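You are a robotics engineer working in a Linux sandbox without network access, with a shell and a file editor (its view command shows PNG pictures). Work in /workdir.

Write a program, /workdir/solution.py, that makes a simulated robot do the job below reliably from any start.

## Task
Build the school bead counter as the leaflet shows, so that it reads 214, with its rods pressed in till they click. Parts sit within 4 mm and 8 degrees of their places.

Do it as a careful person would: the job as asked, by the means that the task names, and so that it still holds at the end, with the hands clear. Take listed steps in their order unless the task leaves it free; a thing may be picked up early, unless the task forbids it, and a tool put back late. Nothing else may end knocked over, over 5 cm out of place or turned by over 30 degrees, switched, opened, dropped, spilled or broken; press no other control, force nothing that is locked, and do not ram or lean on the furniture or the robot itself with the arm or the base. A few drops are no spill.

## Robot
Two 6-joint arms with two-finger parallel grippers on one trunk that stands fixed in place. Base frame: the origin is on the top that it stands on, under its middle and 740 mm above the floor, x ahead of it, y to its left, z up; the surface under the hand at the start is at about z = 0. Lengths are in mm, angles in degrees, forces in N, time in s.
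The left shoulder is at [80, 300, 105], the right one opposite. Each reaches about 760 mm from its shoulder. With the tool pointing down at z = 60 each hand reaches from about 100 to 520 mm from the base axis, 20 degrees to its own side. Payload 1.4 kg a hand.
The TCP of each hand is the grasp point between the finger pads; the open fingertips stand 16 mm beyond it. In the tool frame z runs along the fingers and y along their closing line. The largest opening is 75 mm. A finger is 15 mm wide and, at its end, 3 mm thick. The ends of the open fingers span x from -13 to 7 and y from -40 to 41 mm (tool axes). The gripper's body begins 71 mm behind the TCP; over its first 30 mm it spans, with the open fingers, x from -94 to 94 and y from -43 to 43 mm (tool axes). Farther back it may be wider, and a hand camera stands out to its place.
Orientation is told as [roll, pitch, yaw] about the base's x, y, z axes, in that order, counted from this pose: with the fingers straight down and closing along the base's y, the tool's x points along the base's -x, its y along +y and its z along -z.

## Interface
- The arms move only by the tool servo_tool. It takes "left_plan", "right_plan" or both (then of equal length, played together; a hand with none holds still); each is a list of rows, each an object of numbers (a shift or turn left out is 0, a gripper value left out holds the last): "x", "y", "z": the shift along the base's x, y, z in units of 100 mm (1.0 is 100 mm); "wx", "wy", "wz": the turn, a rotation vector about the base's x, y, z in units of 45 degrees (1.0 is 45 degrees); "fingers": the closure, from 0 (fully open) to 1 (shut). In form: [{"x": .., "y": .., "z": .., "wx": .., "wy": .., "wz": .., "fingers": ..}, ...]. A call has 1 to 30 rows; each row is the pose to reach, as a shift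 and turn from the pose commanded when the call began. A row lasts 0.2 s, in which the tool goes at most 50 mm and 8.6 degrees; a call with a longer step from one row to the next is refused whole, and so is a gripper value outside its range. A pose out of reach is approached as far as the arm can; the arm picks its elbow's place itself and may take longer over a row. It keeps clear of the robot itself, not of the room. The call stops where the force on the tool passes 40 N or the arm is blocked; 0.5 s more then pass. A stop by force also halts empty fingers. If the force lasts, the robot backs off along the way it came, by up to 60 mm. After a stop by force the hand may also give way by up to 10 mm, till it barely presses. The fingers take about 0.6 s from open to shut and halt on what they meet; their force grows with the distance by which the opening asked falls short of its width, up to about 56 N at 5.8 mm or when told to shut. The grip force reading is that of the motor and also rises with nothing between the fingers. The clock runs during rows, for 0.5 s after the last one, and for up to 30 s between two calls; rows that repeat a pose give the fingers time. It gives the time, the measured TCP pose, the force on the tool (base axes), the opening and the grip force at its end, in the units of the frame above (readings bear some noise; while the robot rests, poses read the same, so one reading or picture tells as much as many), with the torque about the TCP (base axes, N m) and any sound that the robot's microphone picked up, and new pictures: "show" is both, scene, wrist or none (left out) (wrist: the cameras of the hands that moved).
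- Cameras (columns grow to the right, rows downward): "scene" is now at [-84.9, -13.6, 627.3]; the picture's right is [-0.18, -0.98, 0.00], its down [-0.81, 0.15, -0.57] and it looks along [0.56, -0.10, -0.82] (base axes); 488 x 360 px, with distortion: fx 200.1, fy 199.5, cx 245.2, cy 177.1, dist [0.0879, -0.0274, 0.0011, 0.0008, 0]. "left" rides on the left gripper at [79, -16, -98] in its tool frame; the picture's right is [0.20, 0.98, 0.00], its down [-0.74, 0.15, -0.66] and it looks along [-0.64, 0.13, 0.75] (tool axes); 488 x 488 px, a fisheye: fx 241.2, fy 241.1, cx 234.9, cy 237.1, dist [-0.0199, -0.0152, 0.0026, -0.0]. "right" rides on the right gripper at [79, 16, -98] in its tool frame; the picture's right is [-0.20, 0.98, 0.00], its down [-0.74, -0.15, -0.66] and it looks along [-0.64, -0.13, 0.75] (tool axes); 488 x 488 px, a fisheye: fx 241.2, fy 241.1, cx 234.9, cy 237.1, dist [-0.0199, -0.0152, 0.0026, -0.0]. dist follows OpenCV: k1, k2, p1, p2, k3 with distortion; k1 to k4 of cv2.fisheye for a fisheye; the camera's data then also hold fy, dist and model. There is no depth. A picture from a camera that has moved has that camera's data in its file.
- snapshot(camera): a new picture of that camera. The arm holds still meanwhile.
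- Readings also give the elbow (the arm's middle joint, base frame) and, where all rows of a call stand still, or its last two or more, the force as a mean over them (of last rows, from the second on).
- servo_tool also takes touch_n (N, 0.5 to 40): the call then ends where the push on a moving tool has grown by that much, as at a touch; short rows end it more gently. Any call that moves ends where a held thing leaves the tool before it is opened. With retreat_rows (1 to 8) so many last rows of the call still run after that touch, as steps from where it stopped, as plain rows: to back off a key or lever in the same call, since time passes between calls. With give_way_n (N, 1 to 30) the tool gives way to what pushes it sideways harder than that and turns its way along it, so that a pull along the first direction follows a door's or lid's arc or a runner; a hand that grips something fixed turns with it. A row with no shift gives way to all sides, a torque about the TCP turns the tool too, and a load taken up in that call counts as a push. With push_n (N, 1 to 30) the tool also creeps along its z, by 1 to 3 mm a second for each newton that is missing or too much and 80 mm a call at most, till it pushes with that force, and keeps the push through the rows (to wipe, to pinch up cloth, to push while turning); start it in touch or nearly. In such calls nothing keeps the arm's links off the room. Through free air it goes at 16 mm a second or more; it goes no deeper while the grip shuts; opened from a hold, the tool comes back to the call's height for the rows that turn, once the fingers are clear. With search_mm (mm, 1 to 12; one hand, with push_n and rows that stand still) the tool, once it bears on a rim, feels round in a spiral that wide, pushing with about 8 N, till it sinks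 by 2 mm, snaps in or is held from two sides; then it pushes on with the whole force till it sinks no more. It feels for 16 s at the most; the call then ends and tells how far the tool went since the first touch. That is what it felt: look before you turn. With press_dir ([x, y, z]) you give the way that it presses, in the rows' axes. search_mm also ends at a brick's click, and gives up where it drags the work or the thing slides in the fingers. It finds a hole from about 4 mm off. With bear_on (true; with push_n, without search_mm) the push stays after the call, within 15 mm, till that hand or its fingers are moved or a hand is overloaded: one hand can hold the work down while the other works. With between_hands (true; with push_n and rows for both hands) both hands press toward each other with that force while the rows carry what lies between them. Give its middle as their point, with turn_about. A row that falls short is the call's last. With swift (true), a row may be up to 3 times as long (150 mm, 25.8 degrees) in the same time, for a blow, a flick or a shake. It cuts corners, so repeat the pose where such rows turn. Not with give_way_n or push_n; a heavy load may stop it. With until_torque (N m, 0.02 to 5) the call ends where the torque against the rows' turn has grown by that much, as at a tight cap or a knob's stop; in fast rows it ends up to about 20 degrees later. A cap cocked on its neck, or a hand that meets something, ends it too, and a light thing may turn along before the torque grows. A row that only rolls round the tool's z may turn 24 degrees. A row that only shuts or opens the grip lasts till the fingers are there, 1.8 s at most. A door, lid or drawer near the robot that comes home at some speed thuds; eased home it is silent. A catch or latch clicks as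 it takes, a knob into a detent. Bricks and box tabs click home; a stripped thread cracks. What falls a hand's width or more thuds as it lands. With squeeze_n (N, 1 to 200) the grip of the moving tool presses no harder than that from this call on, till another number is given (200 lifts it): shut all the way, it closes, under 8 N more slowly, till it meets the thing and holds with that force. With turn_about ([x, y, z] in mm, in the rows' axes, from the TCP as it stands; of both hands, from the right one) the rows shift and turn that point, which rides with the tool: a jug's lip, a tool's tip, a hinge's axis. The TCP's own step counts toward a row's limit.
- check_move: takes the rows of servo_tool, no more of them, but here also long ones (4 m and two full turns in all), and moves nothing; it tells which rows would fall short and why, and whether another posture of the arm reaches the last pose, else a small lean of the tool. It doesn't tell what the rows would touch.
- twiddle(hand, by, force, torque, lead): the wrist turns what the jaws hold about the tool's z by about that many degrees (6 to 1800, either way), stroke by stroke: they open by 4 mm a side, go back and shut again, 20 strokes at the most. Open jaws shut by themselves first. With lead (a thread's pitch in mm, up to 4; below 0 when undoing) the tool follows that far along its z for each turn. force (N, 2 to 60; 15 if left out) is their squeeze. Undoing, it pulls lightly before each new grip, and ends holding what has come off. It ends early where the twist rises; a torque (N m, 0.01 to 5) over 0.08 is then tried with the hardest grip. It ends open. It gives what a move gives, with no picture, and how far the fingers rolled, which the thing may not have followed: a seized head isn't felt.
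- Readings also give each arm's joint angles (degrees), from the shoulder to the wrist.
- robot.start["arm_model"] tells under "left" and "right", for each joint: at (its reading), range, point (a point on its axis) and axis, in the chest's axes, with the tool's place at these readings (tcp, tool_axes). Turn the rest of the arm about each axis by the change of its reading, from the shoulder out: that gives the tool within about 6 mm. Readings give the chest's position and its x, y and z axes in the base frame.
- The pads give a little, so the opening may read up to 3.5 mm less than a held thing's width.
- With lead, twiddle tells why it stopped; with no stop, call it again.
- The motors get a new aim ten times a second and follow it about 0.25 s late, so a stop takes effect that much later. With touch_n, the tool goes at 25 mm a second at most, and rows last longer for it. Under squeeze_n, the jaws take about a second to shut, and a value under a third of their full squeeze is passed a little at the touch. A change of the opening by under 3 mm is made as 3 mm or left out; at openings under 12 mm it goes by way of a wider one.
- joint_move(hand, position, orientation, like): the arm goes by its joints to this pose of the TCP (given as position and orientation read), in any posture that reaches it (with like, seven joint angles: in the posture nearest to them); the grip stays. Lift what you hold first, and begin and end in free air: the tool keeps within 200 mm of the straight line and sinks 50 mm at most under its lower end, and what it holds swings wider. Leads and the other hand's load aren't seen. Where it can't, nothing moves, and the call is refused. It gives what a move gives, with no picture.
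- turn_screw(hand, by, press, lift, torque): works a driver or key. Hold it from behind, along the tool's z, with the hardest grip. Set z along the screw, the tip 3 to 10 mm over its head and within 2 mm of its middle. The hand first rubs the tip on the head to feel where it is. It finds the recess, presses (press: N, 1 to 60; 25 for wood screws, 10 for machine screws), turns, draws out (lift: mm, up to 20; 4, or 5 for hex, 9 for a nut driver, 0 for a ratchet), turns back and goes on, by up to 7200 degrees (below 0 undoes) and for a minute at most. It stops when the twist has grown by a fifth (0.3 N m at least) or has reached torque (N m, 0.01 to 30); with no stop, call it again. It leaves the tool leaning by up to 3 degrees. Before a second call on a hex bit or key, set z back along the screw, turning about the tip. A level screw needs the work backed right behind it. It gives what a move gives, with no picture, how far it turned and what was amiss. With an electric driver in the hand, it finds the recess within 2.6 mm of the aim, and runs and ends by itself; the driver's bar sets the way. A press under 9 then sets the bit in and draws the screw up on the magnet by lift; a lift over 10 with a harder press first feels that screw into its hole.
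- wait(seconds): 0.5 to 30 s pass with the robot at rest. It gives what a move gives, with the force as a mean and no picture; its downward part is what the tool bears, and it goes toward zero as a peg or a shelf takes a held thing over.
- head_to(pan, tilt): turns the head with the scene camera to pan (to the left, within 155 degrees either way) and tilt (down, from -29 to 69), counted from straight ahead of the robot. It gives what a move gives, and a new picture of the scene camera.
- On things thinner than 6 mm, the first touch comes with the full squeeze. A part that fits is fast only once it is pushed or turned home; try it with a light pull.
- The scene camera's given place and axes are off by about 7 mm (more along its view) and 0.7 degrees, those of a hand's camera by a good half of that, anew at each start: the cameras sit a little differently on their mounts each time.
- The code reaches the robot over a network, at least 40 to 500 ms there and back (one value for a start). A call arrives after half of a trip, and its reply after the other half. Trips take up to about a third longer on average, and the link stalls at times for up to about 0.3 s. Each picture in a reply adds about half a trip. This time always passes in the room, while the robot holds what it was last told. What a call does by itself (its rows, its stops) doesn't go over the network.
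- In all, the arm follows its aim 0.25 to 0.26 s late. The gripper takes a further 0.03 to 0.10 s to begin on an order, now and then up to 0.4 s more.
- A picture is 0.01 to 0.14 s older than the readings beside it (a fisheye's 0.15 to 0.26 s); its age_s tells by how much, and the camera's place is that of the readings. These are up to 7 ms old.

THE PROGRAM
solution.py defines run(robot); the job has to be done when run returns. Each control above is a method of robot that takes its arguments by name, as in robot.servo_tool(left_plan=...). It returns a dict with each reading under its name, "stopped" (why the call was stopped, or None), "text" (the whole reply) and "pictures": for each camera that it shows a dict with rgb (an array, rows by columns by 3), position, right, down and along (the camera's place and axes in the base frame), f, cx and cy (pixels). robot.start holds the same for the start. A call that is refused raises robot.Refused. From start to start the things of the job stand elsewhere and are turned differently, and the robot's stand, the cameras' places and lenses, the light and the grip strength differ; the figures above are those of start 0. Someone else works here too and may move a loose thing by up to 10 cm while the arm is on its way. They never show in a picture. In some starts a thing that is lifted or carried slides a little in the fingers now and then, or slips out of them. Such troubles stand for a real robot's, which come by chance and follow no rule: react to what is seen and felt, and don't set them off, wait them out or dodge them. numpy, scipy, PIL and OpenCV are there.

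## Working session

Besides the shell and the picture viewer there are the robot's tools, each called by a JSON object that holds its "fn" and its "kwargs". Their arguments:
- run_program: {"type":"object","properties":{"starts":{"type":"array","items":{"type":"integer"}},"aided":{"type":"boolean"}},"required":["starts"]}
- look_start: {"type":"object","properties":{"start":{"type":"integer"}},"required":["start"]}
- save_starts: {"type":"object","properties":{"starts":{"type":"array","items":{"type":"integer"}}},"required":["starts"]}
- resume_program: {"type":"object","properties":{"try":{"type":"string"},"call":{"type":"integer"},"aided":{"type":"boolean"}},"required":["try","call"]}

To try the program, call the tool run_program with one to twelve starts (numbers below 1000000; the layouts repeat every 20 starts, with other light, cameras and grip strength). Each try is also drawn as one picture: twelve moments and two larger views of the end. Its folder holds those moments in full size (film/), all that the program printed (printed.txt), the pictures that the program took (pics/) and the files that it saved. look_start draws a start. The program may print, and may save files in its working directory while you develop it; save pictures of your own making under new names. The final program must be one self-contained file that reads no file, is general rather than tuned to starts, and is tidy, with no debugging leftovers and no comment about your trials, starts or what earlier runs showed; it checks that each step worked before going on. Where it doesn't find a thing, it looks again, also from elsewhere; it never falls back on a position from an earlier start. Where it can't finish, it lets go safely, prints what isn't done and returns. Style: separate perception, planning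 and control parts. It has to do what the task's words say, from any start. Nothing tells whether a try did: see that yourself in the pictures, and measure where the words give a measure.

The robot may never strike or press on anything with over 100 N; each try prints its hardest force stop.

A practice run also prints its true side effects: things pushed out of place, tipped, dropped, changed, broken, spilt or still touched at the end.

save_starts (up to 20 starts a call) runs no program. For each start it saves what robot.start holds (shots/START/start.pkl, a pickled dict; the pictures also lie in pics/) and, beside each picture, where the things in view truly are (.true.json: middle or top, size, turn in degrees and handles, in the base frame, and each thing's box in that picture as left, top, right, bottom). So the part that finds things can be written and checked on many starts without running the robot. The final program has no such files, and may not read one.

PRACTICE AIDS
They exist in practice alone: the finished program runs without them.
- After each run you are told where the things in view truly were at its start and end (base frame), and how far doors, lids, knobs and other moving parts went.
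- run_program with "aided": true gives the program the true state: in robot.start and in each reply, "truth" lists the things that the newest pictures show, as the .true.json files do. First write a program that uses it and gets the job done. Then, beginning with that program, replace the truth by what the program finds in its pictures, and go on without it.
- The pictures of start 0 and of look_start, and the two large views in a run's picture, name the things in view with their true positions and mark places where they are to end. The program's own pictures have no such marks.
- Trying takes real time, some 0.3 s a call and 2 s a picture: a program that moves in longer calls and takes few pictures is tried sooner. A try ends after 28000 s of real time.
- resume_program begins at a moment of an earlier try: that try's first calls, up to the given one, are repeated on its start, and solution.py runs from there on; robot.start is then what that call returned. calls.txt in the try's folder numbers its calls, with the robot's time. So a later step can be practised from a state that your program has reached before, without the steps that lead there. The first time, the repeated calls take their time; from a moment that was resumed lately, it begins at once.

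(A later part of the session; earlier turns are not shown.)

```bash
cd /workdir; cat src/30_vision.py
```

```text
# ======================================================================================
# Perception
# ======================================================================================

def ramp(values, low, high):
    return np.clip((values - low) / (high - low), 0, 1).astype(np.float32)


def picture_pose(picture):
    left, _, right = np.linalg.svd(np.array([picture["right"], picture["down"], picture["along"]], float).T)
    return frame(picture["position"], left @ right)


class Camera(Body):
    """A camera with the error of its mount, and the colour that the table's wood has in it."""

    def __init__(self, *args):
        super().__init__(*args)
        self.wood = np.array([122.0, 105.0, 79.0])

    def learn_wood(self, rgb):
        pixels = cv2.resize(rgb, None, fx=0.25, fy=0.25, interpolation=cv2.INTER_AREA).reshape(-1, 3) + 1.0
        warm, yellow = np.log(pixels[:, 0] / pixels[:, 1]), np.log(pixels[:, 1] / pixels[:, 2])
        wooden = (warm > 0.05) & (warm < 0.45) & (yellow > 0.15) & (yellow < 0.6) & (pixels[:, 1] > 40)
        if wooden.mean() > 0.08:
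            ratios = np.exp([np.median(warm[wooden]), 0.0, -np.median(yellow[wooden])])
            self.wood = np.median(pixels[wooden, 1]) * ratios


class View:
    """One picture: its lens, its colours relative to the wood, and where the gripper hides it."""

    def __init__(self, picture, camera, fingers=None):
        self.camera, self.fingers = camera, fingers
        self.focal = np.array([picture["f"], picture.get("fy", picture["f"])], float)
        self.centre = np.array([picture["cx"], picture["cy"]], float)
        self.distortion = np.array(picture.get("dist", np.zeros(5)), float)
        self.fisheye = picture.get("model") == "fisheye"
        rgb = np.ascontiguousarray(picture["rgb"])
        camera.learn_wood(rgb)
        self.image = cv2.GaussianBlur((rgb / camera.wood).astype(np.float32), (0, 0), 0.6)
        self.maps = self._colour_maps()
        self.lens = np.ones(rgb.shape[:2], np.float32)
        if self.fisheye:
            rows, columns = np.indices(rgb.shape[:2])
            self.lens = (np.hypot(columns - self.centre[0], rows - self.centre[1]) < 245).astype(np.float32)
        self.open = self.lens * (1 - self._gripper_mask())

    def _colour_maps(self):
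        red, green, blue = np.moveaxis(np.log(cv2.GaussianBlur(self.image, (0, 0), 0.5) + 0.04), 2, 0)
        a, b, light = red - green, green - blue, self.image.mean(2)
        lit = ramp(self.image.max(2), 0.15, 0.3)
        return {
            "red": ramp(a, 0.15, 0.4) * ramp(b - 0.3 * a, 0.1, -0.05) * lit,
            "yellow": ramp(b, 0.2, 0.45) * ramp(np.abs(a), 0.35, 0.2) * lit,
            "green": ramp(a, -0.25, -0.5) * ramp(b, -0.27, -0.12) * lit,
            "blue": ramp(a + b, -0.8, -1.15) * ramp(b, -0.45, -0.6) * lit,
            "white": ramp(np.hypot(a + 0.19, b + 0.3), 0.24, 0.14) * ramp(light, 0.6, 0.9),
            "wood": ramp(np.hypot(a, 0.7 * b), 0.22, 0.14) * lit,
            "cloth": ramp(np.hypot(a + 0.19, b + 0.3), 0.25, 0.35) * ramp(a, -0.15, -0.25) * lit,
            "dark": ramp(light, 1.1, 0.2),
            "light": light,
        }

    def _gripper_mask(self):
        mask = np.zeros(self.lens.shape, np.uint8)
        if self.fingers is not None:
            for cloud in self.fingers.hulls():
                dense = np.vstack([(cloud[:, None] * share + cloud * (1 - share)).reshape(-1, 3) for share in (0.25, 0.5)])
                pixels = self.project(apply(self.fingers.pose(), dense))
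                cv2.fillConvexPoly(mask, cv2.convexHull(np.round(pixels).astype(np.int32)), 1)
        return cv2.dilate(mask, cv2.getStructuringElement(cv2.MORPH_ELLIPSE, (5, 5)))

    def eye(self):
        return self.camera.position()

    def project(self, points):
        x, y, z = np.moveaxis(apply(inverse(self.camera.pose()), points), -1, 0)
        k = self.distortion
        if self.fisheye:
            radius = np.hypot(x, y) + 1e-9
            angle = np.minimum(np.arctan2(radius, z), 1.5)
            scale = angle * np.polyval([k[3], k[2], k[1], k[0], 1], angle ** 2) / radius
            return np.stack([x * scale, y * scale], -1) * self.focal + self.centre
        x, y = x / np.maximum(z, 1), y / np.maximum(z, 1)
        square = x * x + y * y
        scale = np.polyval([k[4], k[1], k[0], 1], np.minimum(square, 3.0))
        return np.stack([x * scale + 2 * k[2] * x * y + k[3] * (square + 2 * x * x),
                         y * scale + k[2] * (square + 2 * y * y) + 2 * k[3] * x * y], -1) * self.focal + self.centre

    def slopes(self, points):
        """How the pixels of points (n x 3) change with the points: n x 2 x 3."""
        pixels = self.project(points[:, None] + np.vstack([np.zeros(3), 0.1 * np.eye(3)]))
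        return np.swapaxes(pixels[:, 1:] - pixels[:, :1], 1, 2) / 0.1

    @staticmethod
    def sample(image, pixels, mode=cv2.INTER_LINEAR):
        pixels = np.atleast_2d(pixels).astype(np.float32)
        grid = pixels.reshape(len(pixels), -1, 2)
        return cv2.remap(image, grid[..., 0], grid[..., 1], mode).reshape(pixels.shape[:-1] + image.shape[2:])

    def shows(self, points, solids, margin=1.5):
        """Which points are in the picture and hidden neither by the gripper nor by one of the solids."""
        shown, eye = self.sample(self.open, self.project(points)) > 0.99, self.eye()
        for solid in solids:
            shown &= ~solid.hides(eye, points, margin)
        return shown


class Plan:
    """A view redrawn from above, as if everything lay at one height."""

    def __init__(self, view, low, high, z, step):
        self.view, self.step = view, step
        xs, ys = (np.arange(a, b, step) for a, b in zip(low[:2], high[:2]))
        self.points = np.stack(np.broadcast_arrays(xs[:, None], ys[None, :], float(z)), -1)
        self._pixels = view.project(self.points)
        self.open = view.sample(view.open, self._pixels)

    def of(self, name):
        return self.view.sample(self.view.maps[name], self._pixels)

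    def image(self):
        return self.view.sample(self.view.image, self._pixels)

    def ring_mean(self, values, inner, outer):
        """The mean of the visible values between two radii round each point; unseen ones count a little, as 0."""
        reach = np.arange(-np.ceil(outer / self.step), np.ceil(outer / self.step) + 1) * self.step
        radii = np.hypot(reach[:, None], reach)
        kernel = ((radii >= inner) & (radii <= outer)).astype(np.float32)
        seen = cv2.filter2D(0.25 + 0.75 * self.open, -1, kernel, borderType=cv2.BORDER_REPLICATE)
        return cv2.filter2D(values * self.open, -1, kernel, borderType=cv2.BORDER_REPLICATE) / seen

    def peaks(self, score, least, apart):
        """The points at which the score peaks, best first."""
        score, found = score.copy(), []
        while score.max() > least and len(found) < 30:
            point = self.points[np.unravel_index(score.argmax(), score.shape)]
            found.append(point)
            score[np.linalg.norm(self.points - point, axis=-1) < apart] = -1
        return found


WORK_LOW, WORK_HIGH = np.array([-20.0, -680.0]), np.array([480.0, 480.0])


def find_beads(view, colour, low=WORK_LOW, high=WORK_HIGH, hidden=()):
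    """The places of the beads of one colour that lie on the table or in a tray."""
    plan = Plan(view, low, high, 9.0, 1.5)
    member = plan.of(colour)
    for solid in hidden:
        member = member * ~solid.hides(view.eye(), plan.points, 2.0)
    score = plan.ring_mean(member, 7.5, 15.5) - 1.2 * plan.ring_mean(member, 21, 27)
    return plan.peaks(score - 0.25 * plan.ring_mean(member, 0, 3), 0.3, 29)


def find_holes(view, around):
    """The places of dark holes in wood near a point at the height of the base's top."""
    plan = Plan(view, around - 130, around + 130, 2 * Base.half[2] - 1.4, 1.0)
    light = plan.of("light")
    score = 1 - plan.ring_mean(light, 0, 4) / (plan.ring_mean(light, 8, 12) + 1e-3)
    return plan.peaks(score * (plan.ring_mean(plan.of("wood"), 9, 16) > 0.8) * plan.open, 0.3, 20)


def find_rectangles(view, half, z, colour, low=WORK_LOW, high=WORK_HIGH, step=2.5):
    """Rectangles at height z with sharp sides and this colour, as (score, position, heading), best first."""
    middle = np.append((low[:2] + high[:2]) / 2, z)
    radius = np.linalg.norm(high[:2] - low[:2]) / 2 + np.hypot(*half[:2])
    plan = Plan(view, middle - radius, middle + radius, z, step)
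    member = plan.of(colour)
    if colour == "wood":
        light = cv2.GaussianBlur(plan.of("light"), (0, 0), 1.0)
        member = member * ramp(light / (cv2.GaussianBlur(light, (0, 0), 70 / step) + 1e-3), 0.95, 1.3)
    layers = np.dstack([np.log(plan.image() + 0.1), member])
    seen = cv2.erode(plan.open, np.ones((3, 3)))
    size, pivot = len(seen), (radius / step, radius / step)
    long, wide = (int(round(h / step)) for h in half[:2])
    found = []
    for heading in np.arange(0, 180, 3.0):
        warp = cv2.getRotationMatrix2D(pivot, heading, 1.0)
        warp = cv2.invertAffineTransform(warp)
        turned, visible = cv2.warpAffine(layers, warp, (size, size)), cv2.warpAffine(seen, warp, (size, size))
        sides = []
        for axis, offset, box in ((0, long, (2 * wide - 1, 1)), (1, wide, (1, 2 * long - 1))):
            change = (np.roll(turned[..., :3], 1, axis) - np.roll(turned[..., :3], -1, axis)) * visible[..., None]
            sharp = cv2.blur(np.minimum(np.abs(cv2.blur(change, tuple(min(n, 5) for n in box))).max(2), 0.25), box) / 0.25
            sides += [np.roll(sharp, sign * offset, axis) for sign in (1, -1)]
        inner, outer = (2 * wide - 1, 2 * long - 1), (2 * wide + 9, 2 * long + 9)
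        inside, around = (cv2.boxFilter(turned[..., 3] * visible, -1, box, normalize=False) for box in (inner, outer))
        contrast = inside / np.prod(inner) - (around - inside) / (np.prod(outer) - np.prod(inner))
        score = 0.5 * contrast + 0.35 * np.mean(sides, 0) + 0.15 * np.min(sides, 0)
        for _ in range(3):
            row, column = np.unravel_index(score.argmax(), score.shape)
            position = middle + rotation(EZ * heading) @ [row * step - radius, column * step - radius, 0]
            if np.all(position[:2] > low[:2]) and np.all(position[:2] < high[:2]):
                found.append((score[row, column], position, heading))
            score[max(0, row - long):row + long, max(0, column - wide):column + wide] = -1
    distinct = []
    for candidate in sorted(found, key=lambda c: -c[0]):
        if all(np.linalg.norm(candidate[1] - other[1]) > half[1] for other in distinct):
            distinct.append(candidate)
    return distinct


def pixel_jacobian(view, body, points):
    """How the pixels of points that ride with a body change with the belief: n x 2 x size."""
    slopes = view.slopes(points)
    return np.concatenate([slopes, np.cross(points[:, None], slopes)], 2) @ (body.twists() - view.camera.twists())


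def match_marks(view, marks, spots):
    """Brings a roughly known camera into line with known points.

    marks are (kind, body, point in the body's frame) and spots are (kind, pixel); the largest set of
    pairs that fits the belief is used. Returns the number of pairs.
    """
    belief = view.camera.belief

    def predict():
        points = [apply(body.pose(), point)[None] for _, body, point in marks]
        jacobian = np.concatenate([pixel_jacobian(view, mark[1], point) for mark, point in zip(marks, points)])
        return view.project(np.vstack(points)), jacobian

    pixels, jacobian = predict()
    flat = jacobian.reshape(-1, len(belief.mean))
    spread = flat @ belief.cov @ flat.T + 2.0 ** 2 * np.eye(len(flat))
    pairs = [(i, j) for i, mark in enumerate(marks) for j, spot in enumerate(spots) if mark[0] == spot[0]]

    def surprise(chosen):
        rows = np.ravel([(2 * i, 2 * i + 1) for i, _ in chosen])
        miss = np.ravel([spots[j][1] - pixels[i] for i, j in chosen])
        return miss @ np.linalg.solve(spread[np.ix_(rows, rows)], miss)

    pairs = [pair for pair in pairs if surprise([pair]) < 25]
    best, best_score = [], 0.0
    for seed in itertools.combinations(pairs, 2):
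        chosen = list(seed)
        if seed[0][0] == seed[1][0] or seed[0][1] == seed[1][1] or surprise(chosen) > 30:
            continue
        while True:
            free = [(surprise(chosen + [(i, j)]), (i, j)) for i, j in pairs if all(i != a and j != b for a, b in chosen)]
            if not free or min(free)[0] > surprise(chosen) + 12:
                break
            chosen.append(min(free)[1])
        if 15 * len(chosen) - surprise(chosen) > best_score:
            best, best_score = chosen, 15 * len(chosen) - surprise(chosen)
    if len(best) >= 3:
        prior, rows = belief.save(), [i for i, _ in best]
        for _ in range(4):
            pixels, jacobian = predict()
            miss = (np.array([spots[j][1] for _, j in best]) - pixels[rows]).ravel()
            belief.correct(prior, jacobian[rows].reshape(len(miss), -1), miss, 1 / (2.5 ** 2 + miss ** 2))
    return len(best)


class Outline:
    """The visible outline of a part in a view, with the picture's edges across each of its samples."""
    STEP = 0.5

    def __init__(self, view, part, solids):
        self.view, self.part = view, part
        pose = part.pose()
        samples = part.outline(apply(inverse(pose), view.eye()))
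        points = apply(pose, samples[:, 0])
        own = isinstance(part, Fingers)
        samples = samples[np.ones(len(points), bool) if own else view.shows(points, solids)]
        self.local = samples[:, 0]
        if len(self.local):
            slopes = view.slopes(self.points())
            along = unit(np.einsum("nij,nj->ni", slopes, samples[:, 1] @ pose[:3, :3].T))
            outward = np.einsum("nij,nj->ni", slopes, samples[:, 2] @ pose[:3, :3].T)
            self.along, self.normals = along, unit(outward - along * np.sum(outward * along, 1, keepdims=True))
            self.start = view.project(self.points())
            self.open = view.lens if own else view.open

    def points(self):
        return apply(self.part.pose(), self.local)

    def offsets(self):
        """How far each sample has moved outward since the outline was taken."""
        return np.sum((self.view.project(self.points()) - self.start) * self.normals, 1)

    def jacobian(self):
        return np.einsum("ni,nij->nj", self.normals, pixel_jacobian(self.view, self.part, self.points()))

    def scan(self, reach):
        """Offsets along the normals, and at each how strong an edge is there and how well it suits the part."""
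        offsets = np.arange(-reach - 2.5, reach + 2.6, self.STEP)
        pixels = self.start[:, None] + offsets[:, None] * self.normals[:, None]
        colours = np.mean([self.view.sample(self.view.image, pixels + side * self.along[:, None], cv2.INTER_CUBIC)
                           for side in (-1.3, 0.0, 1.3)], 0)
        strength = np.linalg.norm(colours[:, 6:-4] - colours[:, 4:-6], axis=2)
        merit = np.sqrt(ramp(strength / (colours[:, 5:-5].mean(2) + 0.3), 0.012, 0.16))
        if self.part.colour:
            member = self.view.sample(self.view.maps[self.part.colour], pixels)
            merit *= ramp(member[:, :-10] - member[:, 10:], 0.05, 0.35)
        merit *= self.view.sample(self.open, pixels[:, 5:-5]) > 0.99
        return offsets[5:-5], strength, merit

    def edges(self, reach):
        """The sub-pixel offset and the merit of every edge along each normal (merit 0 where there is none)."""
        offsets, strength, merit = self.scan(reach)
        before, here, after = strength[:, :-2], strength[:, 1:-1], strength[:, 2:]
        fraction = 0.5 * (before - after) / np.minimum(before - 2 * here + after, -1e-9)
        strongest = ndimage.maximum_filter1d(strength, 9, axis=1)[:, 1:-1]
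        peak = (here >= before) & (here > after) & (here > 0.6 * strongest)
        return offsets[1:-1] + self.STEP * np.clip(fraction, -0.5, 0.5), merit[:, 1:-1] * peak


def likeliest_offsets(outline, modes):
    """Searches the part's uncertain ways (modes: samples x ways, in pixels a sigma) for the best lie on edges."""
    reach = float(np.clip(np.ceil(3 * np.linalg.norm(modes, axis=1).max()), 3, 45))
    places, merit = outline.edges(reach)
    generator, rows = np.random.default_rng(0), np.arange(len(modes))
    tries = generator.normal(size=(1500, modes.shape[1])) * 1.2
    tries[0] = 0
    for width in (max(1.0, reach / 12), max(0.9, reach / 24), 0.8, 0.7):
        soft = ndimage.gaussian_filter1d(merit, width / outline.STEP, axis=1) * (width / outline.STEP * 2.5)
        index = np.round((tries @ modes.T + reach) / outline.STEP).astype(int) - 1
        score = np.minimum(soft, 1)[rows, np.clip(index, 0, places.shape[1] - 1)].sum(1) - 0.6 * np.sum(tries ** 2, 1)
        elite = tries[np.argsort(-score)[:25]]
        jitter = np.minimum(0.6, width / np.sqrt(np.mean(modes ** 2, 0)))
        tries = np.vstack([elite, np.repeat(elite, 30, 0) + generator.normal(size=(750, modes.shape[1])) * jitter])
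    return modes @ elite[0]


def fit_part(view, part, solids, sigma=0.6):
    """Fits a part's outline to a view and updates the belief.

    Returns True where the outline lies on edges, False where it doesn't, and None where too little
    of it shows; the belief changes only in the first case.
    """
    belief = part.belief
    prior = belief.save()
    outline = Outline(view, part, solids)
    if len(outline.local) < 14:
        return None
    jacobian = outline.jacobian()
    values, vectors = np.linalg.eigh(jacobian @ belief.cov @ jacobian.T)
    if values[-1] > len(values) * 0.8 ** 2:
        modes = (vectors * np.sqrt(np.maximum(values, 1e-9)))[:, -6:]
        belief.correct(prior, jacobian, likeliest_offsets(outline, modes), np.full(len(modes), 0.5))
    for width in (2.0, 1.2, 0.8):
        outline = Outline(view, part, solids)
        if len(outline.local) < 10:
            belief.restore(prior)
            return None
        places, merit = outline.edges(5.0)
        rows = np.arange(len(places))
        for _ in range(3):
            miss = places - outline.offsets()[:, None]
            best = np.argmax(merit * np.exp(-0.5 * (miss / (1.5 * width)) ** 2), 1)
            miss, found = miss[rows, best], merit[rows, best]
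            belief.correct(prior, outline.jacobian(), miss, found / (1 + (miss / width) ** 2) ** 2 / sigma ** 2)
    part.support = np.mean((np.abs(miss) < 1.0) & (found > 0.25))
    if part.support < part.least_support:
        belief.restore(prior)
    return bool(part.support >= part.least_support)
```

```bash
cd /workdir; cat dev/L.py; cat dev/x.py; cat dev/e5.py; cat dev/mk.sh; cat dev/mont.py; ls; ls dev
```

```text
import glob,json,sys,pickle,time
for _f in sorted(glob.glob('/workdir/src/*.py')): exec(compile(open(_f).read(),_f,'exec'))
from mont import mont
np.set_printoptions(precision=2,suppress=True,linewidth=200)
def loadlog(n): return pickle.load(open(glob.glob(f'/workdir/runs/{n:03d}_*/log.pkl')[0],'rb'))
def start(i): return pickle.load(open(f'/workdir/shots/{i}/start.pkl','rb'))
def truth(i): return json.load(open(f'/workdir/shots/{i}/pics/000_scene.true.json'))['things']
def rpose(rep,h):
    r,p,y=rep[h+'_orientation'];return frame(rep[h+'_position'],rotation(EZ*y)@rotation(EY*p)@rotation(EX*r)@TOOL_DOWN)
def overlay(view,parts,solids=lambda p:[],sc=1,gain=110):
    im=np.clip(view.image[...,::-1]*gain*[.75,1,1.16],0,255).astype(np.uint8)
    im=cv2.resize(im,None,fx=sc,fy=sc,interpolation=cv2.INTER_CUBIC)
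    for p in parts:
        o=Outline(view,p,solids(p))
        if len(o.local)==0: continue
        pl,me=o.edges(3.);good=((np.abs(pl)<1)&(me>.25)).any(1)
        for u,g in zip(o.start,good):
            x,y=np.round((u+.5)*sc-.5).astype(int)
            if 0<=x<im.shape[1] and 0<=y<im.shape[0]: im[y:y+1+(sc>1),x:x+1+(sc>1)]=(255,255,0) if g else (255,0,255)
    return im
import pickle,time
np.set_printoptions(precision=1,suppress=True,linewidth=200)
class Logged:
    def __init__(s,robot): s._r=robot;s.start=robot.start;s.Refused=robot.Refused;s.log=[('start',{},robot.start)]
    def __getattr__(s,name):
        def call(**kw):
            rep=getattr(s._r,name)(**kw);s.log.append((name,kw,rep));return rep
        return call
    def save(s): pickle.dump(s.log,open('log.pkl','wb'))
def rpose(rep,h):
    r,p,y=rep[h+'_orientation'];return frame(rep[h+'_position'],rotation(EZ*y)@rotation(EY*p)@rotation(EX*r)@TOOL_DOWN)
def overlay(view,parts,solids=lambda p:[],sc=1,gain=110):
    im=np.clip(view.image[...,::-1]*gain*[.75,1,1.16],0,255).astype(np.uint8)
    im=cv2.resize(im,None,fx=sc,fy=sc,interpolation=cv2.INTER_CUBIC)
    for p in parts:
        o=Outline(view,p,solids(p))
        if len(o.local)==0: continue
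        pl,me=o.edges(3.);good=((np.abs(pl)<1)&(me>.25)).any(1)
        for u,g in zip(o.start,good):
            x,y=np.round((u+.5)*sc-.5).astype(int)
            if 0<=x<im.shape[1] and 0<=y<im.shape[0]: im[y:y+1+(sc>1),x:x+1+(sc>1)]=(255,255,0) if g else (255,0,255)
    return im
class H:
    def __init__(s,robot,b,side):
        s.r=robot;s.side=side;st=robot.start
        s.arm=Arm(b,side,(60,300 if side=='left' else -300),rpose(st,side))
        s.cam=Camera(b,inverse(rpose(st,side))@picture_pose(st['pictures'][side]),[3.3,2.5,3.3]+[.4]*3,s.arm);s.fing=Fingers(b,s.arm)
        s.cmd=s.arm.reading;s.arm.opening=st[side+'_grip_width'];print('fingers',fit_part(View(st['pictures'][side],s.cam,s.fing),s.fing,[]))
    def take(s,rep):
        s.arm.moved_to(rpose(rep,s.side));s.arm.opening=rep[s.side+'_grip_width'];s.force=np.array(rep[s.side+'_contact_force']);s.rep=rep
        if rep['stopped']: print('STOP',rep['stopped'])
        return rep
    def rel(s,dp=(0,0,0),dw=(0,0,0),fingers=None,step=35,hold=0,**kw):
        dp=np.array(dp,float);dw=np.array(dw,float)
        n=int(max(1,np.ceil(np.linalg.norm(dp)/step),np.ceil(np.linalg.norm(dw)/7)));rows=[]
        for i in list(range(1,n+1))+[n]*hold:
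            row=dict(zip(('x','y','z','wx','wy','wz'),map(float,np.r_[dp*i/n/100,dw*i/n/45])))
            if fingers is not None: row['fingers']=fingers
            rows.append(row)
        s.cmd=frame(s.cmd[:3,3]+dp,rotation(dw)@s.cmd[:3,:3]);rep=s.take(s.r.servo_tool(**{s.side+'_plan':rows},**kw))
        if rep['stopped']: s.cmd=s.arm.reading
        return rep
    def command(s,G,**kw): return s.rel(G[:3,3]-s.cmd[:3,3],turn_of(G[:3,:3]@s.cmd[:3,:3].T),**kw)
    def err(s,T):
        G=s.arm.reading_for(T);C=s.arm.reading
        return G[:3,3]-C[:3,3],turn_of(G[:3,:3]@C[:3,:3].T)
    def go(s,T,**kw): return s.command(s.arm.reading_for(T),**kw)
    def to(s,p,heading,lean,**kw): return s.go(frame(p,attitude(heading,lean)),**kw)
    def fine(s,T,tol=.6,n=5):
        for i in range(n):
            d,w=s.err(T)
            if np.linalg.norm(d)<tol and np.linalg.norm(w)<.6: break
            s.rel(d,w)
        print('  fine',i,*s.err(T))
    def view(s): return View(s.r.snapshot(camera=s.side)['pictures'][s.side],s.cam,s.fing)
    def say(s,tag): print(tag,'p',s.arm.pose()[:3,3],'F',s.force,'w',s.arm.opening,s.rep[s.side+'_finger_force'],[l for l in s.rep['text'].split('\n') if not l.startswith(('left','right','chest','head','time'))])
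    def press(s,T,F,**kw):
        k=s.arm.kinematics;q=s.arm.joints_for(T);G,P,A=k.chain(q)
        tau=np.array([a@np.cross(G[:3,3]-p,[0,0,-F])/1000 for p,a in zip(P,A)])
        dq=tau/np.array([1.5,1.5,1.45,.4,.4,.4]);rep=s.command(k.chain(q+dq)[0],**kw)
        print('  press',F,'dq cmd',dq,'dq read',k.joints(s.arm.reading)-q,'dp',s.arm.pose()[:3,3]-T[:3,3],'F',s.force,rep[s.side+'_torque'],[l for l in rep['text'].split('\n') if 'heard' in l]);return rep
def run(robot):
    robot=Logged(robot)
    try: main(robot)
    finally: robot.save()
def main(robot):
    b=Belief();R=H(robot,b,'right');Lh=H(robot,b,'left');cnt=[0]
    base=Base(b,flat_frame([282,-141,15],-87),[1,1,0,0,0,.3])
    beads=[Bead(c,b,frame([x,y,z]),[1,1,0,0,0,0]) for c,x,y,z in[('red',235,52,10.5),('red',235,148,10.5),('yellow',178,176,6.5),('green',291,28,10.5),('green',291,76,10.5),('green',291,124,10.5),('green',291,172,10.5)]]
    holder=Holder(b,flat_frame([316,-395,17],-88),[1,1,.3,0,0,.5]);rail=Rail(b,flat_frame([244,-398,13],-88),[1,1,0,0,0,.5])
    rods=[Rod(b,frame([x,y,81]),[1,1,.3,.7,.7,0]) for x,y in[(314,-340),(316,-395),(318,-450)]]
    parts=[base,holder,rail]+beads+rods
    sol=lambda p:[o.solid() for o in parts if o is not p]
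    def look(which,tag,v=None):
        v=v or R.view();out=[]
        for p in which:
            r=fit_part(v,p,sol(p),1.2 if isinstance(p,Bead) else .6);out.append('-' if r is None else f'{"FT"[r]}{p.support:.2f}')
        cnt[0]+=1;print(cnt[0],tag,len(robot.log),out);cv2.imwrite(f'o{cnt[0]:02d}_{tag}.png',overlay(v,which,sol,2))
    R.rel([0,0,54],[0,-15,0]);R.to([380,-280,230],5,28);R.to([282,-141,200],35,25)
    v=R.view()
    marks=[('hole',base,base.mouth(k)-1.4*EZ) for k in range(3)]+[(x.colour,x,np.zeros(3)) for x in beads]
    spots=[('hole',v.project(q)) for q in find_holes(v,base.position())]+[(c,v.project(q)) for c in('red','yellow','green') for q in find_beads(v,c)]
    print(match_marks(v,marks,spots));look([base]+beads,'base',v)
    R.to([282,-141,110],10,20);look([base]+beads,'base')
    R.to([290,-200,215],10,25);R.to([316,-395,215],-10,25);look([rail,holder]+rods,'tray')
    LE=13
    for k,rod in enumerate(rods):
        hd=-2
        top=rod.position()+75*EZ
        R.to(top+[0,0,40],hd,20,fingers=.55);look([rail,holder]+rods[k:],'over')
        g=apply(rod.pose(),[0,0,45]);T=frame(g,attitude(hd,LE));R.go(T,step=20);R.fine(T,1.)
        R.rel(fingers=1);rod.hand_to(R.arm,[1,1,.7,1,1,0])
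        R.rel([0,0,42],step=12);look([holder,rod],'lifted');print(rod.local_pose()[:3,3],rod.local_pose()[:3,2]*57.3)
        z=R.arm.pose()[2,3]+2
        R.to([350,g[1],z],hd,LE);R.to([355,-250,z],10,LE)
        m=apply(base.pose(),base.mouth(k));R.to([m[0]+10,m[1],z],10,LE)
        def goal(gap):
            A=attitude(10,LE);ax=A@rod.local_pose()[:3,2];A=rotation(turn_between(ax,EZ))@A
            return frame(apply(base.pose(),base.mouth(k))+gap*EZ-A@apply(rod.local_pose(),[0,0,-75]),A)
        R.fine(goal(7));look([base,rod],f'gap');print('  tip-mouth',apply(rod.pose(),[0,0,-75])-apply(base.pose(),base.mouth(k)),rod.local_pose()[:3,3],rod.local_pose()[:3,2]*57.3)
        R.fine(goal(3),.7);R.say('above')
        R.rel([0,0,-16],step=4);R.say(f'in tip {apply(rod.pose(),[0,0,-75])-m}')
        for F in(17,25,32):
            rep=R.press(goal(-20),F,step=6,hold=1)
            if 'snap' in rep['text']: break
        R.press(goal(-20),0,step=10,hold=1);look([base],'pressed')
        R.rel(fingers=.55);R.say('open')
        base.rods[k]=rod;rod.place(frame(base.mouth(k)+55*EZ),[.2,.2,1,.7,.7,0],base)
        R.to([m[0],m[1],198],10,20,step=20);look([base,rod],'left');print(rod.local_pose()[:3,3],rod.local_pose()[:3,2]*57.3)
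    LE=20;R.rel([0,0,8]);R.to([290,-280,215],0,25,fingers=.3);R.to([244,-398,205],-70,20)
    R.to(rail.position()+[0,0,70],-88,LE);look([rail],'rail')
    def grasp(up):
        A=attitude(rail.heading(),LE);return frame(rail.position()+[0,0,-9+2+up]-A@[-1,0,16]+[0,0,6*np.sin(np.radians(LE))],A)
    R.fine(grasp(25),1.);look([rail],'near');R.go(grasp(0),step=8);R.fine(grasp(0),1.,3);R.say('at')
    R.rel(fingers=1);R.say('shut');rail.hand_to(R.arm,[1,1,1,1,1,1]);print('  local',rail.local_pose()[:3,3])
    R.rel([0,0,60],step=15);look([rail],'lifted');print('  local',rail.local_pose()[:3,3])
    R.to([290,-350,200],-20,25);R.to([330,-240,215],30,30)
    def goal(gap):
        P=frame(apply(base.pose(),[0,0,145+9+gap]),base.pose()[:3,:3]@rotation(EZ*180));return P@inverse(rail.local_pose())
    print('margin',R.arm.margin(goal(15)),R.arm.joints_for(goal(15)),R.arm.joints_for(goal(4)))
    R.go(shifted(goal(15),[45,0,0]));look([base,rail]+rods,'beside');print('  local',rail.local_pose()[:3,3])
    R.go(shifted(goal(15),[-35,0,0]));look([base,rail]+rods,'beside');print('  local',rail.local_pose()[:3,3])
    R.go(goal(12));look([base,rail]+rods,'over');print('  local',rail.local_pose()[:3,3])
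    Lh.rel([0,0,70],[0,-25,0]);Lh.to([400,120,130],-75,60);Lh.to([420,0,130],-125,85,hold=1)
    R.fine(goal(3),.6);look([base,rail]+rods,'at');Lh.view();inb=lambda:apply(inverse(base.pose()),rail.position())
    print(inb())
    for i in range(7):
        R.rel([0,0,-2.5]);R.say(f'down {inb()}')
    Lh.view();z=inb()[2]-154
    for F in(5,9,13,17,21,26):
        rep=R.press(goal(-10),F,step=6,hold=1);print(inb())
        if 'snap' in rep['text']: break
    R.press(goal(inb()[2]-154),0,step=10,hold=1);print(inb());Lh.view()
    R.rel(fingers=.3);R.say('open');R.rel([0,0,25]);rail.place(frame([0,0,144]),[1,1,4,1,1,1],base);look([base,rail],'end');print(rail.local_pose());Lh.view()
#!/bin/bash
cd /workdir; cat src/10*.py src/20*.py src/30*.py dev/x.py dev/$1.py > solution.py; python3 -m py_compile solution.py
import sys,cv2,glob,numpy as np,os
def mont(ims,cols=3,out='/workdir/view/a.png',scale=1):
    H=max(i.shape[0] for i in ims);W=max(i.shape[1] for i in ims)
    ims=[np.pad(i,((0,H-i.shape[0]),(0,W-i.shape[1]),(0,0))) for i in ims]
    while len(ims)%cols: ims.append(ims[0]*0)
    m=np.vstack([np.hstack(ims[i:i+cols]) for i in range(0,len(ims),cols)])
    if scale!=1: m=cv2.resize(m,None,fx=scale,fy=scale,interpolation=cv2.INTER_AREA if scale<1 else cv2.INTER_CUBIC)
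    cv2.imwrite(out,m)
def load(f):
    im=cv2.imread(f);cv2.putText(im,os.path.basename(f)[:-4],(2,14),0,.5,(0,255,255),1);return im
if __name__=='__main__':
    mont([load(f) for f in sys.argv[4:]],int(sys.argv[2]),'/workdir/view/'+sys.argv[1]+'.png',float(sys.argv[3]))
__pycache__
dev
pics
runs
shots
solution.py
src
start0
view
L.py
a2.py
a2b.py
a3.py
a5.py
cal14.pkl
cal14b.pkl
calib.py
cam.py
col.py
e1.py
e2.py
e3.py
e4.py
e5.py
explib.py
fastkin.py
kin.py
lib.py
mk.sh
model.py
mont.py
p14.pkl
reach.py
t1.py
t2.py
t3.py
t4.py
t5.py
t6.py
x.py
```

```bash
cd /workdir; for f in dev/t1.py dev/t2.py dev/t3.py dev/t4.py dev/t5.py dev/t6.py; do echo "## $f"; cat $f; done; cat shots/0/pics/000_scene.true.json | head -c 3000; ls runs runs/007*
```

```text
## dev/t1.py
from L import *
# kinematics against the readings
for n in(3,4):
    E=[]
    for name,kw,rep in loadlog(n):
        for h,f in(('left',(60,300)),('right',(60,-300))):
            if h+'_position' in rep:
                k=Kinematics(f);T=rpose(rep,h);q=k.joints(T);qr=np.array(rep[h+'_joint angles'])[[0,1,3,4,5,6]]
                assert np.abs(k.chain(q)[0]-T).max()<1e-6
                if h=='right': E.append([q[0]-qr[0],*(q-qr)[1:4],abs(q[4])-abs(qr[4]-90),abs(q[5])-abs(qr[5])])
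    print(np.mean(E,0),np.abs(E).max(0))
# scene detection
for i in range(20):
    s=start(i);b=Belief();cam=Camera(b,picture_pose(s['pictures']['scene']),[5]*3+[.5]*3);v=View(s['pictures']['scene'],cam);t0=time.time();T=truth(i)
    def near(p,name):
        c=[(np.linalg.norm(np.array(t['centre'][:2])-p[:2]),t.get('yaw')) for t in T if t['name']==name];return min(c) if c else (-1,0)
    out=f'{i} '
    for name,half,z,col in[('bead counter base',Base.half,30,'wood'),('white bead tray',BEAD_TRAY,10,'white'),('blue top rail',Rail.half,18,'blue')]:
        r=find_rectangles(v,half,z,col,step=3.);d,y=near(r[0][1],name);out+=f'| {r[0][0]:.2f}/{r[1][0]:.2f} d{d:.0f} a{wrap(2*(r[0][2]-y))/2:.0f} '
    for c in('red','yellow','green'): out+=f' {c[0]}'+str([int(near(p,c+' bead')[0]) for p in find_beads(v,c)])
    print(out,'%.1fs'%(time.time()-t0))
## dev/t2.py
from L import *
log=loadlog(3);s=log[0][2];T=truth(14)
b=Belief()
arm=Arm(b,'right',(60,-300),rpose(s,'right'))
scene=Camera(b,picture_pose(s['pictures']['scene']),[6]*3+[.8]*3)
cam=Camera(b,inverse(rpose(s,'right'))@picture_pose(s['pictures']['right']),[3.3]*3+[.4]*3,arm)
fing=Fingers(b,arm)
v=View(s['pictures']['scene'],scene)
t0=time.time()
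sc,p,h=find_rectangles(v,Base.half,30,'wood',np.array([120,-280]),np.array([360,40]),step=3.)[0];print(sc,p,h,time.time()-t0)
base=Base(b,flat_frame([p[0],p[1],15],h-180),[30,30,.01,.01,.01,5])
beads=[Bead(c,b,flat_frame([q[0],q[1],9]),[30,30,2,.01,.01,.01]) for c in('red','yellow','green') for q in find_beads(v,c)]
def observe(v,body,pt,pix,sig):
    prior=b.save()
    for _ in range(2):
        P=apply(body.pose(),pt)[None];J=pixel_jacobian(v,body,P)[0]
        b.correct(prior,J,pix-v.project(P)[0],np.full(2,1/sig**2))
px=[(o,pt,v.project(apply(o.pose(),pt))) for o,pt in [(base,base.mouth(0)),(base,base.mouth(2))]+[(x,np.zeros(3)) for x in beads]]
for o,pt,u in px: observe(v,o,pt,u,1.0)
print('scene base',fit_part(v,base,[]),base.support)
ims=[]
def rep_():
    out='base %s %.1f |'%(base.position()[:2]-[282,-141],wrap(2*(base.heading()+87))/2)
    for x in beads:
        c=min((np.array(t['centre'],float) for t in T if t['name']==x.colour+' bead'),key=lambda c:np.linalg.norm(c-x.position()))
        out+=' '+str(np.round(x.position()-c-(base.position()-[282,-141,15]),1))
    return out
first=True
for i,(n,kw,rep) in enumerate(log):
    if 'right_position' in rep: arm.moved_to(rpose(rep,'right'));arm.opening=rep['right_grip_width']
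    if 'right' in rep.get('pictures',{}) and i<102:
        t0=time.time()
        v=View(rep['pictures']['right'],cam,fing)
        f=fit_part(v,fing,[]) if i==0 else 0;v=View(rep['pictures']['right'],cam,fing)
        if i==0: print('fing',f,fing.support,b.mean[cam.block]);ims.append(overlay(v,[fing]));continue
        if first:
            marks=[('hole',base,base.mouth(k)-1.4*EZ) for k in range(3)]+[(x.colour,x,np.zeros(3)) for x in beads]
            spots=[('hole',v.project(q)) for q in find_holes(v,base.position())]+[(c,v.project(q)) for c in('red','yellow','green') for q in find_beads(v,c)]
            print([s_[0] for s_ in spots],match_marks(v,marks,spots),time.time()-t0);first=False
        parts=[base]+beads
        sol=lambda p:[o.solid() for o in parts if o is not p]
        res=[(fit_part(v,p,sol(p)),round(getattr(p,'support',0),2)) for p in parts]
        print(i,f,round(fing.support,2),''.join('-' if r is None else f' {"FT"[r]}{s_}' for r,s_ in res),'%.1fs'%(time.time()-t0))
        print('    ',rep_())
        ims.append(overlay(v,parts+[fing],sol))
print(b.mean[arm.offset],b.mean[arm.shift],b.mean[arm.sag],b.mean[cam.block])
mont(ims[:6],3,'/workdir/view/t2a.png',1);mont(ims[6:12],3,'/workdir/view/t2b.png',1);mont(ims[-6:],3,'/workdir/view/t2c.png',1)

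for i,(n,kw,rep) in enumerate(log):
    if 'right_position' in rep: arm.moved_to(rpose(rep,'right'))
    if i==103:
        v=View(rep['pictures']['right'],cam,fing);t0=time.time()
        r=find_rectangles(v,ROD_TRAY,13,'white',np.array([180,-480]),np.array([320,-240]),3.);print(r[:3],time.time()-t0)
        tray=Tray(ROD_TRAY,b,flat_frame([*r[0][1][:2],6.5],r[0][2]),[4,4,0,0,0,2]);print(fit_part(v,tray,[]),tray.support,tray.position(),tray.heading())
        r=find_rectangles(v,Rail.half,22,'blue',np.array([150,-480]),np.array([320,-240]),2.);print(r[:3],time.time()-t0)
        rail=Rail(b,flat_frame([*r[0][1][:2],13],r[0][2]),[4,4,.3,0,0,2]);print(fit_part(v,rail,[]),rail.support,rail.position(),rail.heading())
        hp=tray.pose()@frame([0,-40,10.5])
        holder=Holder(b,hp,[2,2,.3,0,0,1]);
        rods=[Rod(b,hp@frame([x,0,64]),[2.5,2.5,.5,1,1,0]) for x in(-55,0,55)]
        parts=[tray,rail,holder]+rods;ims=[]
    if i in(103,106):
        v=View(rep['pictures']['right'],cam,fing)
        sol=lambda p:[o.solid() for o in parts if o is not p and o is not tray and not(o is holder and p is tray)]
        for p in parts: print(type(p).__name__,fit_part(v,p,sol(p)),p.support,p.position(),p.heading(),p.pose()[:3,2]*57.3,np.sqrt(np.diag(b.cov)[p.block]))
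        ims.append(overlay(v,parts,sol,2)[:700])
mont(ims,2,'/workdir/view/z.png',1)
## dev/t3.py
from L import *
log=loadlog(3);T=truth(14);cal=pickle.load(open('cal14.pkl','rb'));cal2=pickle.load(open('cal14b.pkl','rb'))
pics=[rep['pictures']['right'] for n,kw,rep in log if 'right' in rep.get('pictures',{})]
B=flat_frame([282,-141,15],-87)
ims=[]
for q,T0,Tc,Tt,sd in cal2:
    p=min(pics,key=lambda p:np.abs(picture_pose(p)-T0).sum())
    b=Belief();cam=Camera(b,Tc,[3]*3+[1]*3);v=View(p,cam);base=Base(b,B,[0]*6)
    beads=[Bead(t['name'].split()[0],b,frame(np.array(t['centre'])-[0,0,.5]),[.3,.3,0,0,0,0]) for t in T if t['name'].endswith(' bead')]
    h0=[apply(inverse(B),h)[:2] for h in find_holes(v,base.position())]
    r=fit_part(v,base,[])
    rb=[fit_part(v,x,[]) for x in beads];fit_part(v,base,[])
    h=[apply(inverse(B),h)[:2] for h in find_holes(v,base.position())]
    print(r,round(base.support,2),rb,b.mean[cam.block],[x for x in h0 if abs(x[1])<5],[x for x in h if abs(x[1])<5])
## dev/t4.py
from L import *
from scipy.optimize import least_squares
data=[]
for i in range(20):
    s=start(i)
    for h,f in(('left',(60,300)),('right',(60,-300))):
        b=Belief();arm=Arm(b,h,f,rpose(s,h));arm.opening=s[h+'_grip_width']
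        cam=Camera(b,inverse(rpose(s,h))@picture_pose(s['pictures'][h]),[2.5]*3+[.4]*3,arm);fing=Fingers(b,arm)
        data.append((b,cam,fing,View(s['pictures'][h],cam,fing),b.save()))
def setp(p):
    Fingers.FRONT=np.array([[5,p[0],16],[p[1],p[2],-11],[p[3],p[4],-45]]);Fingers.BACK=np.array([[p[5],p[6],16],[p[7],p[8],-22]])
p=np.array([2,5,6.7,5,20.3,-7,0,-45,0.])
sig=np.array([1,1,2,2,3,2,.5,5,.5])
p0=p.copy()
for it in range(7):
    setp(p);H=np.diag(1/sig**2);g=(p0-p)/sig**2;M=[];R=[];S=[]
    for b,cam,fing,v,pr in data:
        setp(p);b.restore(pr);r=fit_part(v,fing,[]);M.append(b.mean[cam.block].copy());S.append(fing.support)
        o=Outline(v,fing,[]);pl,me=o.edges(4.);k=np.argmax(me*np.exp(-.5*(pl/2)**2),1);rows=np.arange(len(k));miss=pl[rows,k];w=me[rows,k]/(1+(miss/.8)**2)**2/.6**2
        Jc=o.jacobian()[:,cam.block];Jp=[]
        n0=len(o.local)
        for j in range(len(p)):
            q=p.copy();q[j]+=1e-4;setp(q);loc=fing.outline(None)[:,0]
            Jp.append(np.sum((v.project(apply(fing.pose(),loc))-o.start)*o.normals,1)/1e-4)
        Jp=np.array(Jp).T;P=np.diag(1/np.array([2.5]*3+[.4]*3)**2)
        A=Jc.T@(Jc*w[:,None])+P;Bm=Jc.T@(Jp*w[:,None]);gc=Jc.T@(w*miss)-P@M[-1]
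        H+=Jp.T@(Jp*w[:,None])-Bm.T@np.linalg.solve(A,Bm);g+=Jp.T@(w*miss)-Bm.T@np.linalg.solve(A,gc);R.append(np.where(w>.3,miss,np.nan))
    M=np.array(M);print(p,'sup',np.mean(S),np.min(S),'\n  L',M[::2].mean(0),M[::2].std(0),'\n  R',M[1::2].mean(0),M[1::2].std(0),M[29])
    p=p+np.linalg.solve(H,g)
print(np.nanmedian(R[::2],0));print(np.nanmedian(R[1::2],0));print(np.sqrt(np.diag(b.cov)[cam.block]))
## dev/t5.py
from L import *
log=loadlog(3);T=truth(14);cal2=pickle.load(open('cal14b.pkl','rb'))
pics=[rep['pictures']['right'] for n,kw,rep in log if 'right' in rep.get('pictures',{})]
B=flat_frame([282,-141,15],-87)
def hull(R,H,c): return np.vstack([ring(R-c+c*np.cos(a),s*(H-c+c*np.sin(a)),72) for s in(1,-1) for a in np.radians([0,22,45,68,90])])
for par in[(17,6.5,2),(17,6.5,3.5),(16.7,6.5,3),(16.5,6.5,2.5)]:
  Bead._HULL=hull(*par);D=[]
  for k,(q,T0,Tc,Tt,sd) in enumerate(cal2):
    if k not in(0,1,2,8,10,11,13,15,16,17,18): continue
    p=min(pics,key=lambda p:np.abs(picture_pose(p)-T0).sum())
    b=Belief();cam=Camera(b,Tc,[3]*3+[1]*3);v=View(p,cam);base=Base(b,B,[.3,.3,0,0,0,.3])
    beads=[Bead(t['name'].split()[0],b,frame(np.array(t['centre'])-[0,0,.5]),[.3,.3,0,0,0,0]) for t in T if t['name'].endswith(' bead')]
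    for x in beads: x.least_support=0.
    r=fit_part(v,base,[])
    for x in beads: fit_part(v,x,[o.solid() for o in beads if o is not x],1.5)
    for x in beads:
        o=Outline(v,x,[])
        if len(o.local)<48 or x.colour=='yellow' or not v.shows(x.position()[None]+[0,0,6],[])[0]: continue
        pl,me=o.edges(4.);j=np.argmax(me*np.exp(-.5*(pl/2)**2),1);rows=np.arange(len(j));m=np.where(me[rows,j]>.3,pl[rows,j],np.nan)
        D.append((np.linalg.norm(x.position()-v.eye()),m))
  for lo,hi in((0,240),(240,330),(330,500)):
    M=np.array([m for d,m in D if lo<d<hi]);print(par,lo,len(M),np.nanmedian(np.roll(M,2,1).reshape(len(M),12,4),axis=(0,2)))
## dev/t6.py
from L import *
import os,io,contextlib
exec(open('x.py').read());exec(open('e5.py').read());os.makedirs('/tmp/o',exist_ok=True);os.chdir('/tmp/o')
class Replay:
    Refused=Exception
    def __init__(s,n): s.log_=loadlog(n);s.start=s.log_[0][2];s.i=0
    def __getattr__(s,name):
        def call(**kw): s.i+=1;assert s.log_[s.i][0]==name,(s.i,name);return s.log_[s.i][2]
        return call
def fine(s,T,tol=0,n=0):
    r=s.r._r
    while r.log_[r.i+1][0]=='servo_tool' and len(r.log_[r.i+1][1].get('right_plan',[]))<=3 and 'fingers' not in r.log_[r.i+1][1]['right_plan'][0] and abs(r.log_[r.i+1][1]['right_plan'][-1]['z']+.025)>1e-9: s.rel()
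# simple replay: walk the log and refit by hand
log=loadlog(7);st=log[0][2]
class Rb: start=st
def go(rounding,rr):
    Rail.ROUNDING=rounding;b=Belief()
    with contextlib.redirect_stdout(io.StringIO()): R=H(Rb,b,'right')
    snaps=[i for i,(n,kw,rep) in enumerate(log) if n=='snapshot' and kw['camera']=='right']
    base=Base(b,flat_frame([282,-141,15],-87),[.3,.3,0,0,0,.3]);rail=Rail(b,flat_frame([244,-398,13],-88),[1,1,0,0,0,.5]);holder=Holder(b,flat_frame([316,-395,17],-88),[1,1,.3,0,0,.5])
    held=False;out=[];mount=inverse(rpose(st,'right'))@picture_pose(st['pictures']['right']);D=[]
    for i,(n,kw,rep) in enumerate(log):
        if 'right_position' in rep:
            R.arm.moved_to(rpose(rep,'right'));R.arm.opening=rep['right_grip_width']
            if 24<R.arm.opening<27 and not held: held=True;rail.hand_to(R.arm,[1.5,.5,1.5,.7,2,.7]);org=rail.origin
        if i in snaps:
            T=picture_pose(rep['pictures']['right'])@inverse(mount);D.append(np.r_[T[:3,3]-R.arm.reading[:3,3],turn_of(T[:3,:3]@R.arm.reading[:3,:3].T)])
            v=View(rep['pictures']['right'],R.cam,R.fing);k=snaps.index(i)+1
            if k==1: match_marks(v,[('hole',base,base.mouth(j)-1.4*EZ) for j in range(3)],[('hole',v.project(q)) for q in find_holes(v,base.position())])
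            if k>2: base.rods=[1,1,1]
            fit_part(v,base,[rail.solid()]);fit_part(v,holder,[rail.solid()])
            if held: rail.place(org,[1.5,.5,1.5,.7,2,.7],R.arm)
            if k in(3,4,19,20,21,22,23,24,25):
                r=fit_part(v,rail,[]);print(k,r,round(rail.support,2),rail.local_pose()[:3,3],rail.local_pose()[:3,2]*57.3)
                if k in(20,24): out.append(overlay(v,[rail],sc=3)[100:950,350:1000])
    return out,np.abs(D).max(0)
ims=[]
for r in(.3,.6,.9):
    print(r);o,D=go(r,5);ims+=o
print(D);mont(ims[::2]+ims[1::2],3,'/workdir/view/z.png',.8)
{"time_s": 0.0, "things": [{"name": "bead counter base", "centre": [239.0, -201.0, 15.0], "size": [200.0, 80.0, 30.0], "yaw": -23.0, "tilt": 0, "foot_top_z": [0.0, 30.0], "box": [266, 164, 296, 220]}, {"name": "red bead", "centre": [119.0, 154.0, 7.0], "size": [34.0, 34.0, 13.0], "yaw": -70.0, "tilt": 0, "foot_top_z": [0.0, 13.0], "box": [171, 239, 184, 251]}, {"name": "red bead", "centre": [185.0, 2.0, 11.0], "size": [34.0, 34.0, 13.0], "yaw": -90.0, "tilt": 0, "foot_top_z": [4.0, 17.0], "box": [220, 209, 231, 220]}, {"name": "yellow bead", "centre": [200.0, 182.0, 7.0], "size": [34.0, 34.0, 13.0], "yaw": 8.0, "tilt": 0, "foot_top_z": [0.0, 13.0], "box": [163, 215, 175, 226]}, {"name": "green bead", "centre": [257.0, 179.0, 7.0], "size": [34.0, 34.0, 13.0], "yaw": -72.0, "tilt": 0, "foot_top_z": [0.0, 13.0], "box": [164, 200, 176, 210]}, {"name": "green bead", "centre": [176.0, 101.0, 11.0], "size": [34.0, 34.0, 13.0], "yaw": 90.0, "tilt": 0, "foot_top_z": [4.0, 17.0], "box": [189, 217, 200, 228]}, {"name": "green bead", "centre": [241.0, 26.0, 11.0], "size": [34.0, 34.0, 13.0], "yaw": -90.0, "tilt": 0, "foot_top_z": [4.0, 17.0], "box": [212, 196, 222, 206]}, {"name": "green bead", "centre": [241.0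, -22.0, 11.0], "size": [34.0, 34.0, 13.0], "yaw": -90.0, "tilt": 0, "foot_top_z": [4.0, 17.0], "box": [226, 193, 236, 204]}, {"name": "blue top rail", "centre": [188.0, -428.0, 13.0], "size": [165.0, 26.0, 18.0], "yaw": -88.0, "tilt": 0, "foot_top_z": [4.0, 22.0], "box": [325, 184, 368, 202]}, {"name": "wooden counter rod", "centre": [258.0, -370.0, 81.0], "size": [10.0, 10.0, 150.0], "yaw": -88.0, "tilt": 0, "foot_top_z": [6.0, 156.0], "box": [325, 151, 343, 177]}, {"name": "wooden counter rod", "centre": [260.0, -425.0, 81.0], "size": [10.0, 10.0, 150.0], "yaw": -88.0, "tilt": 0, "foot_top_z": [6.0, 156.0], "box": [340, 148, 361, 174]}, {"name": "wooden counter rod", "centre": [262.0, -480.0, 81.0], "size": [10.0, 10.0, 150.0], "yaw": -88.0, "tilt": 0, "foot_top_z": [6.0, 156.0], "box": [355, 145, 378, 172]}, {"name": "blue shorts", "centre": [282.0, -709.0, 32.0], "corners": [[361.0, -619.0, 3.0], [225.0, -621.0, 5.0], [211.0, -785.0, 15.0], [387.0, -758.0, 13.0]], "top_z": 115.0, "own_corners": [[246.0, -748.0, 1.0], [362.0, -722.0, 1.0], [316.0, -674.0, 4.0], [284.0, -651.0, 1.0]], "lies_open": 0.23, "neck": [311.0, -605.0, 20.0], "box": [376, 139, 449, 186]}, {"name": "teal t-shirt", "centre": [277.0, 320.0, 36.0], "corners": [[192.0, 364.0, 4.0], [173.0, 248.0, 5.0], [299.0, 240.0, 8.0], [383.0, 372.0, 6.0]], "top_z": 120.0, "own_corners": [[277.0, 239.0, 2.0], [266.0, 313.0, 1.0], [371.0, 368.0, 1.0], [194.0, 265.0, 1.0]], "lies_open": 0.19, "neck": [291.0, 403.0, 5.0], "box": [85, 179, 157, 237]}, {"name": "white rod tray", "centre": [220.0, -427.0, 15.0], "size": [210.0, 155.0, 30.0], "yaw": -88.0, "tilt": 0, "foot_top_z": [0.0, 30.0], "box": [308, 163, 373, 212]}, {"name": "sealed plug carton", "centre": [578.0, 425.0, 45.0], "size": [170.0runs:
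002_start1
003_start14
004_start14
005_start14
006_start14
007_start14

runs/007_start14:
calls.txt
film
film.png
log.pkl
o01_base.png
o02_base.png
o03_tray.png
o04_over.png
o05_lifted.png
o06_gap.png
o07_pressed.png
o08_left.png
o09_over.png
o10_lifted.png
o11_gap.png
o12_pressed.png
o13_left.png
o14_over.png
o15_lifted.png
o16_gap.png
o17_pressed.png
o18_left.png
o19_rail.png
o20_near.png
o21_lifted.png
o22_beside.png
o23_beside.png
o24_over.png
o25_at.png
o26_end.png
pics
printed.txt
solution.py
```

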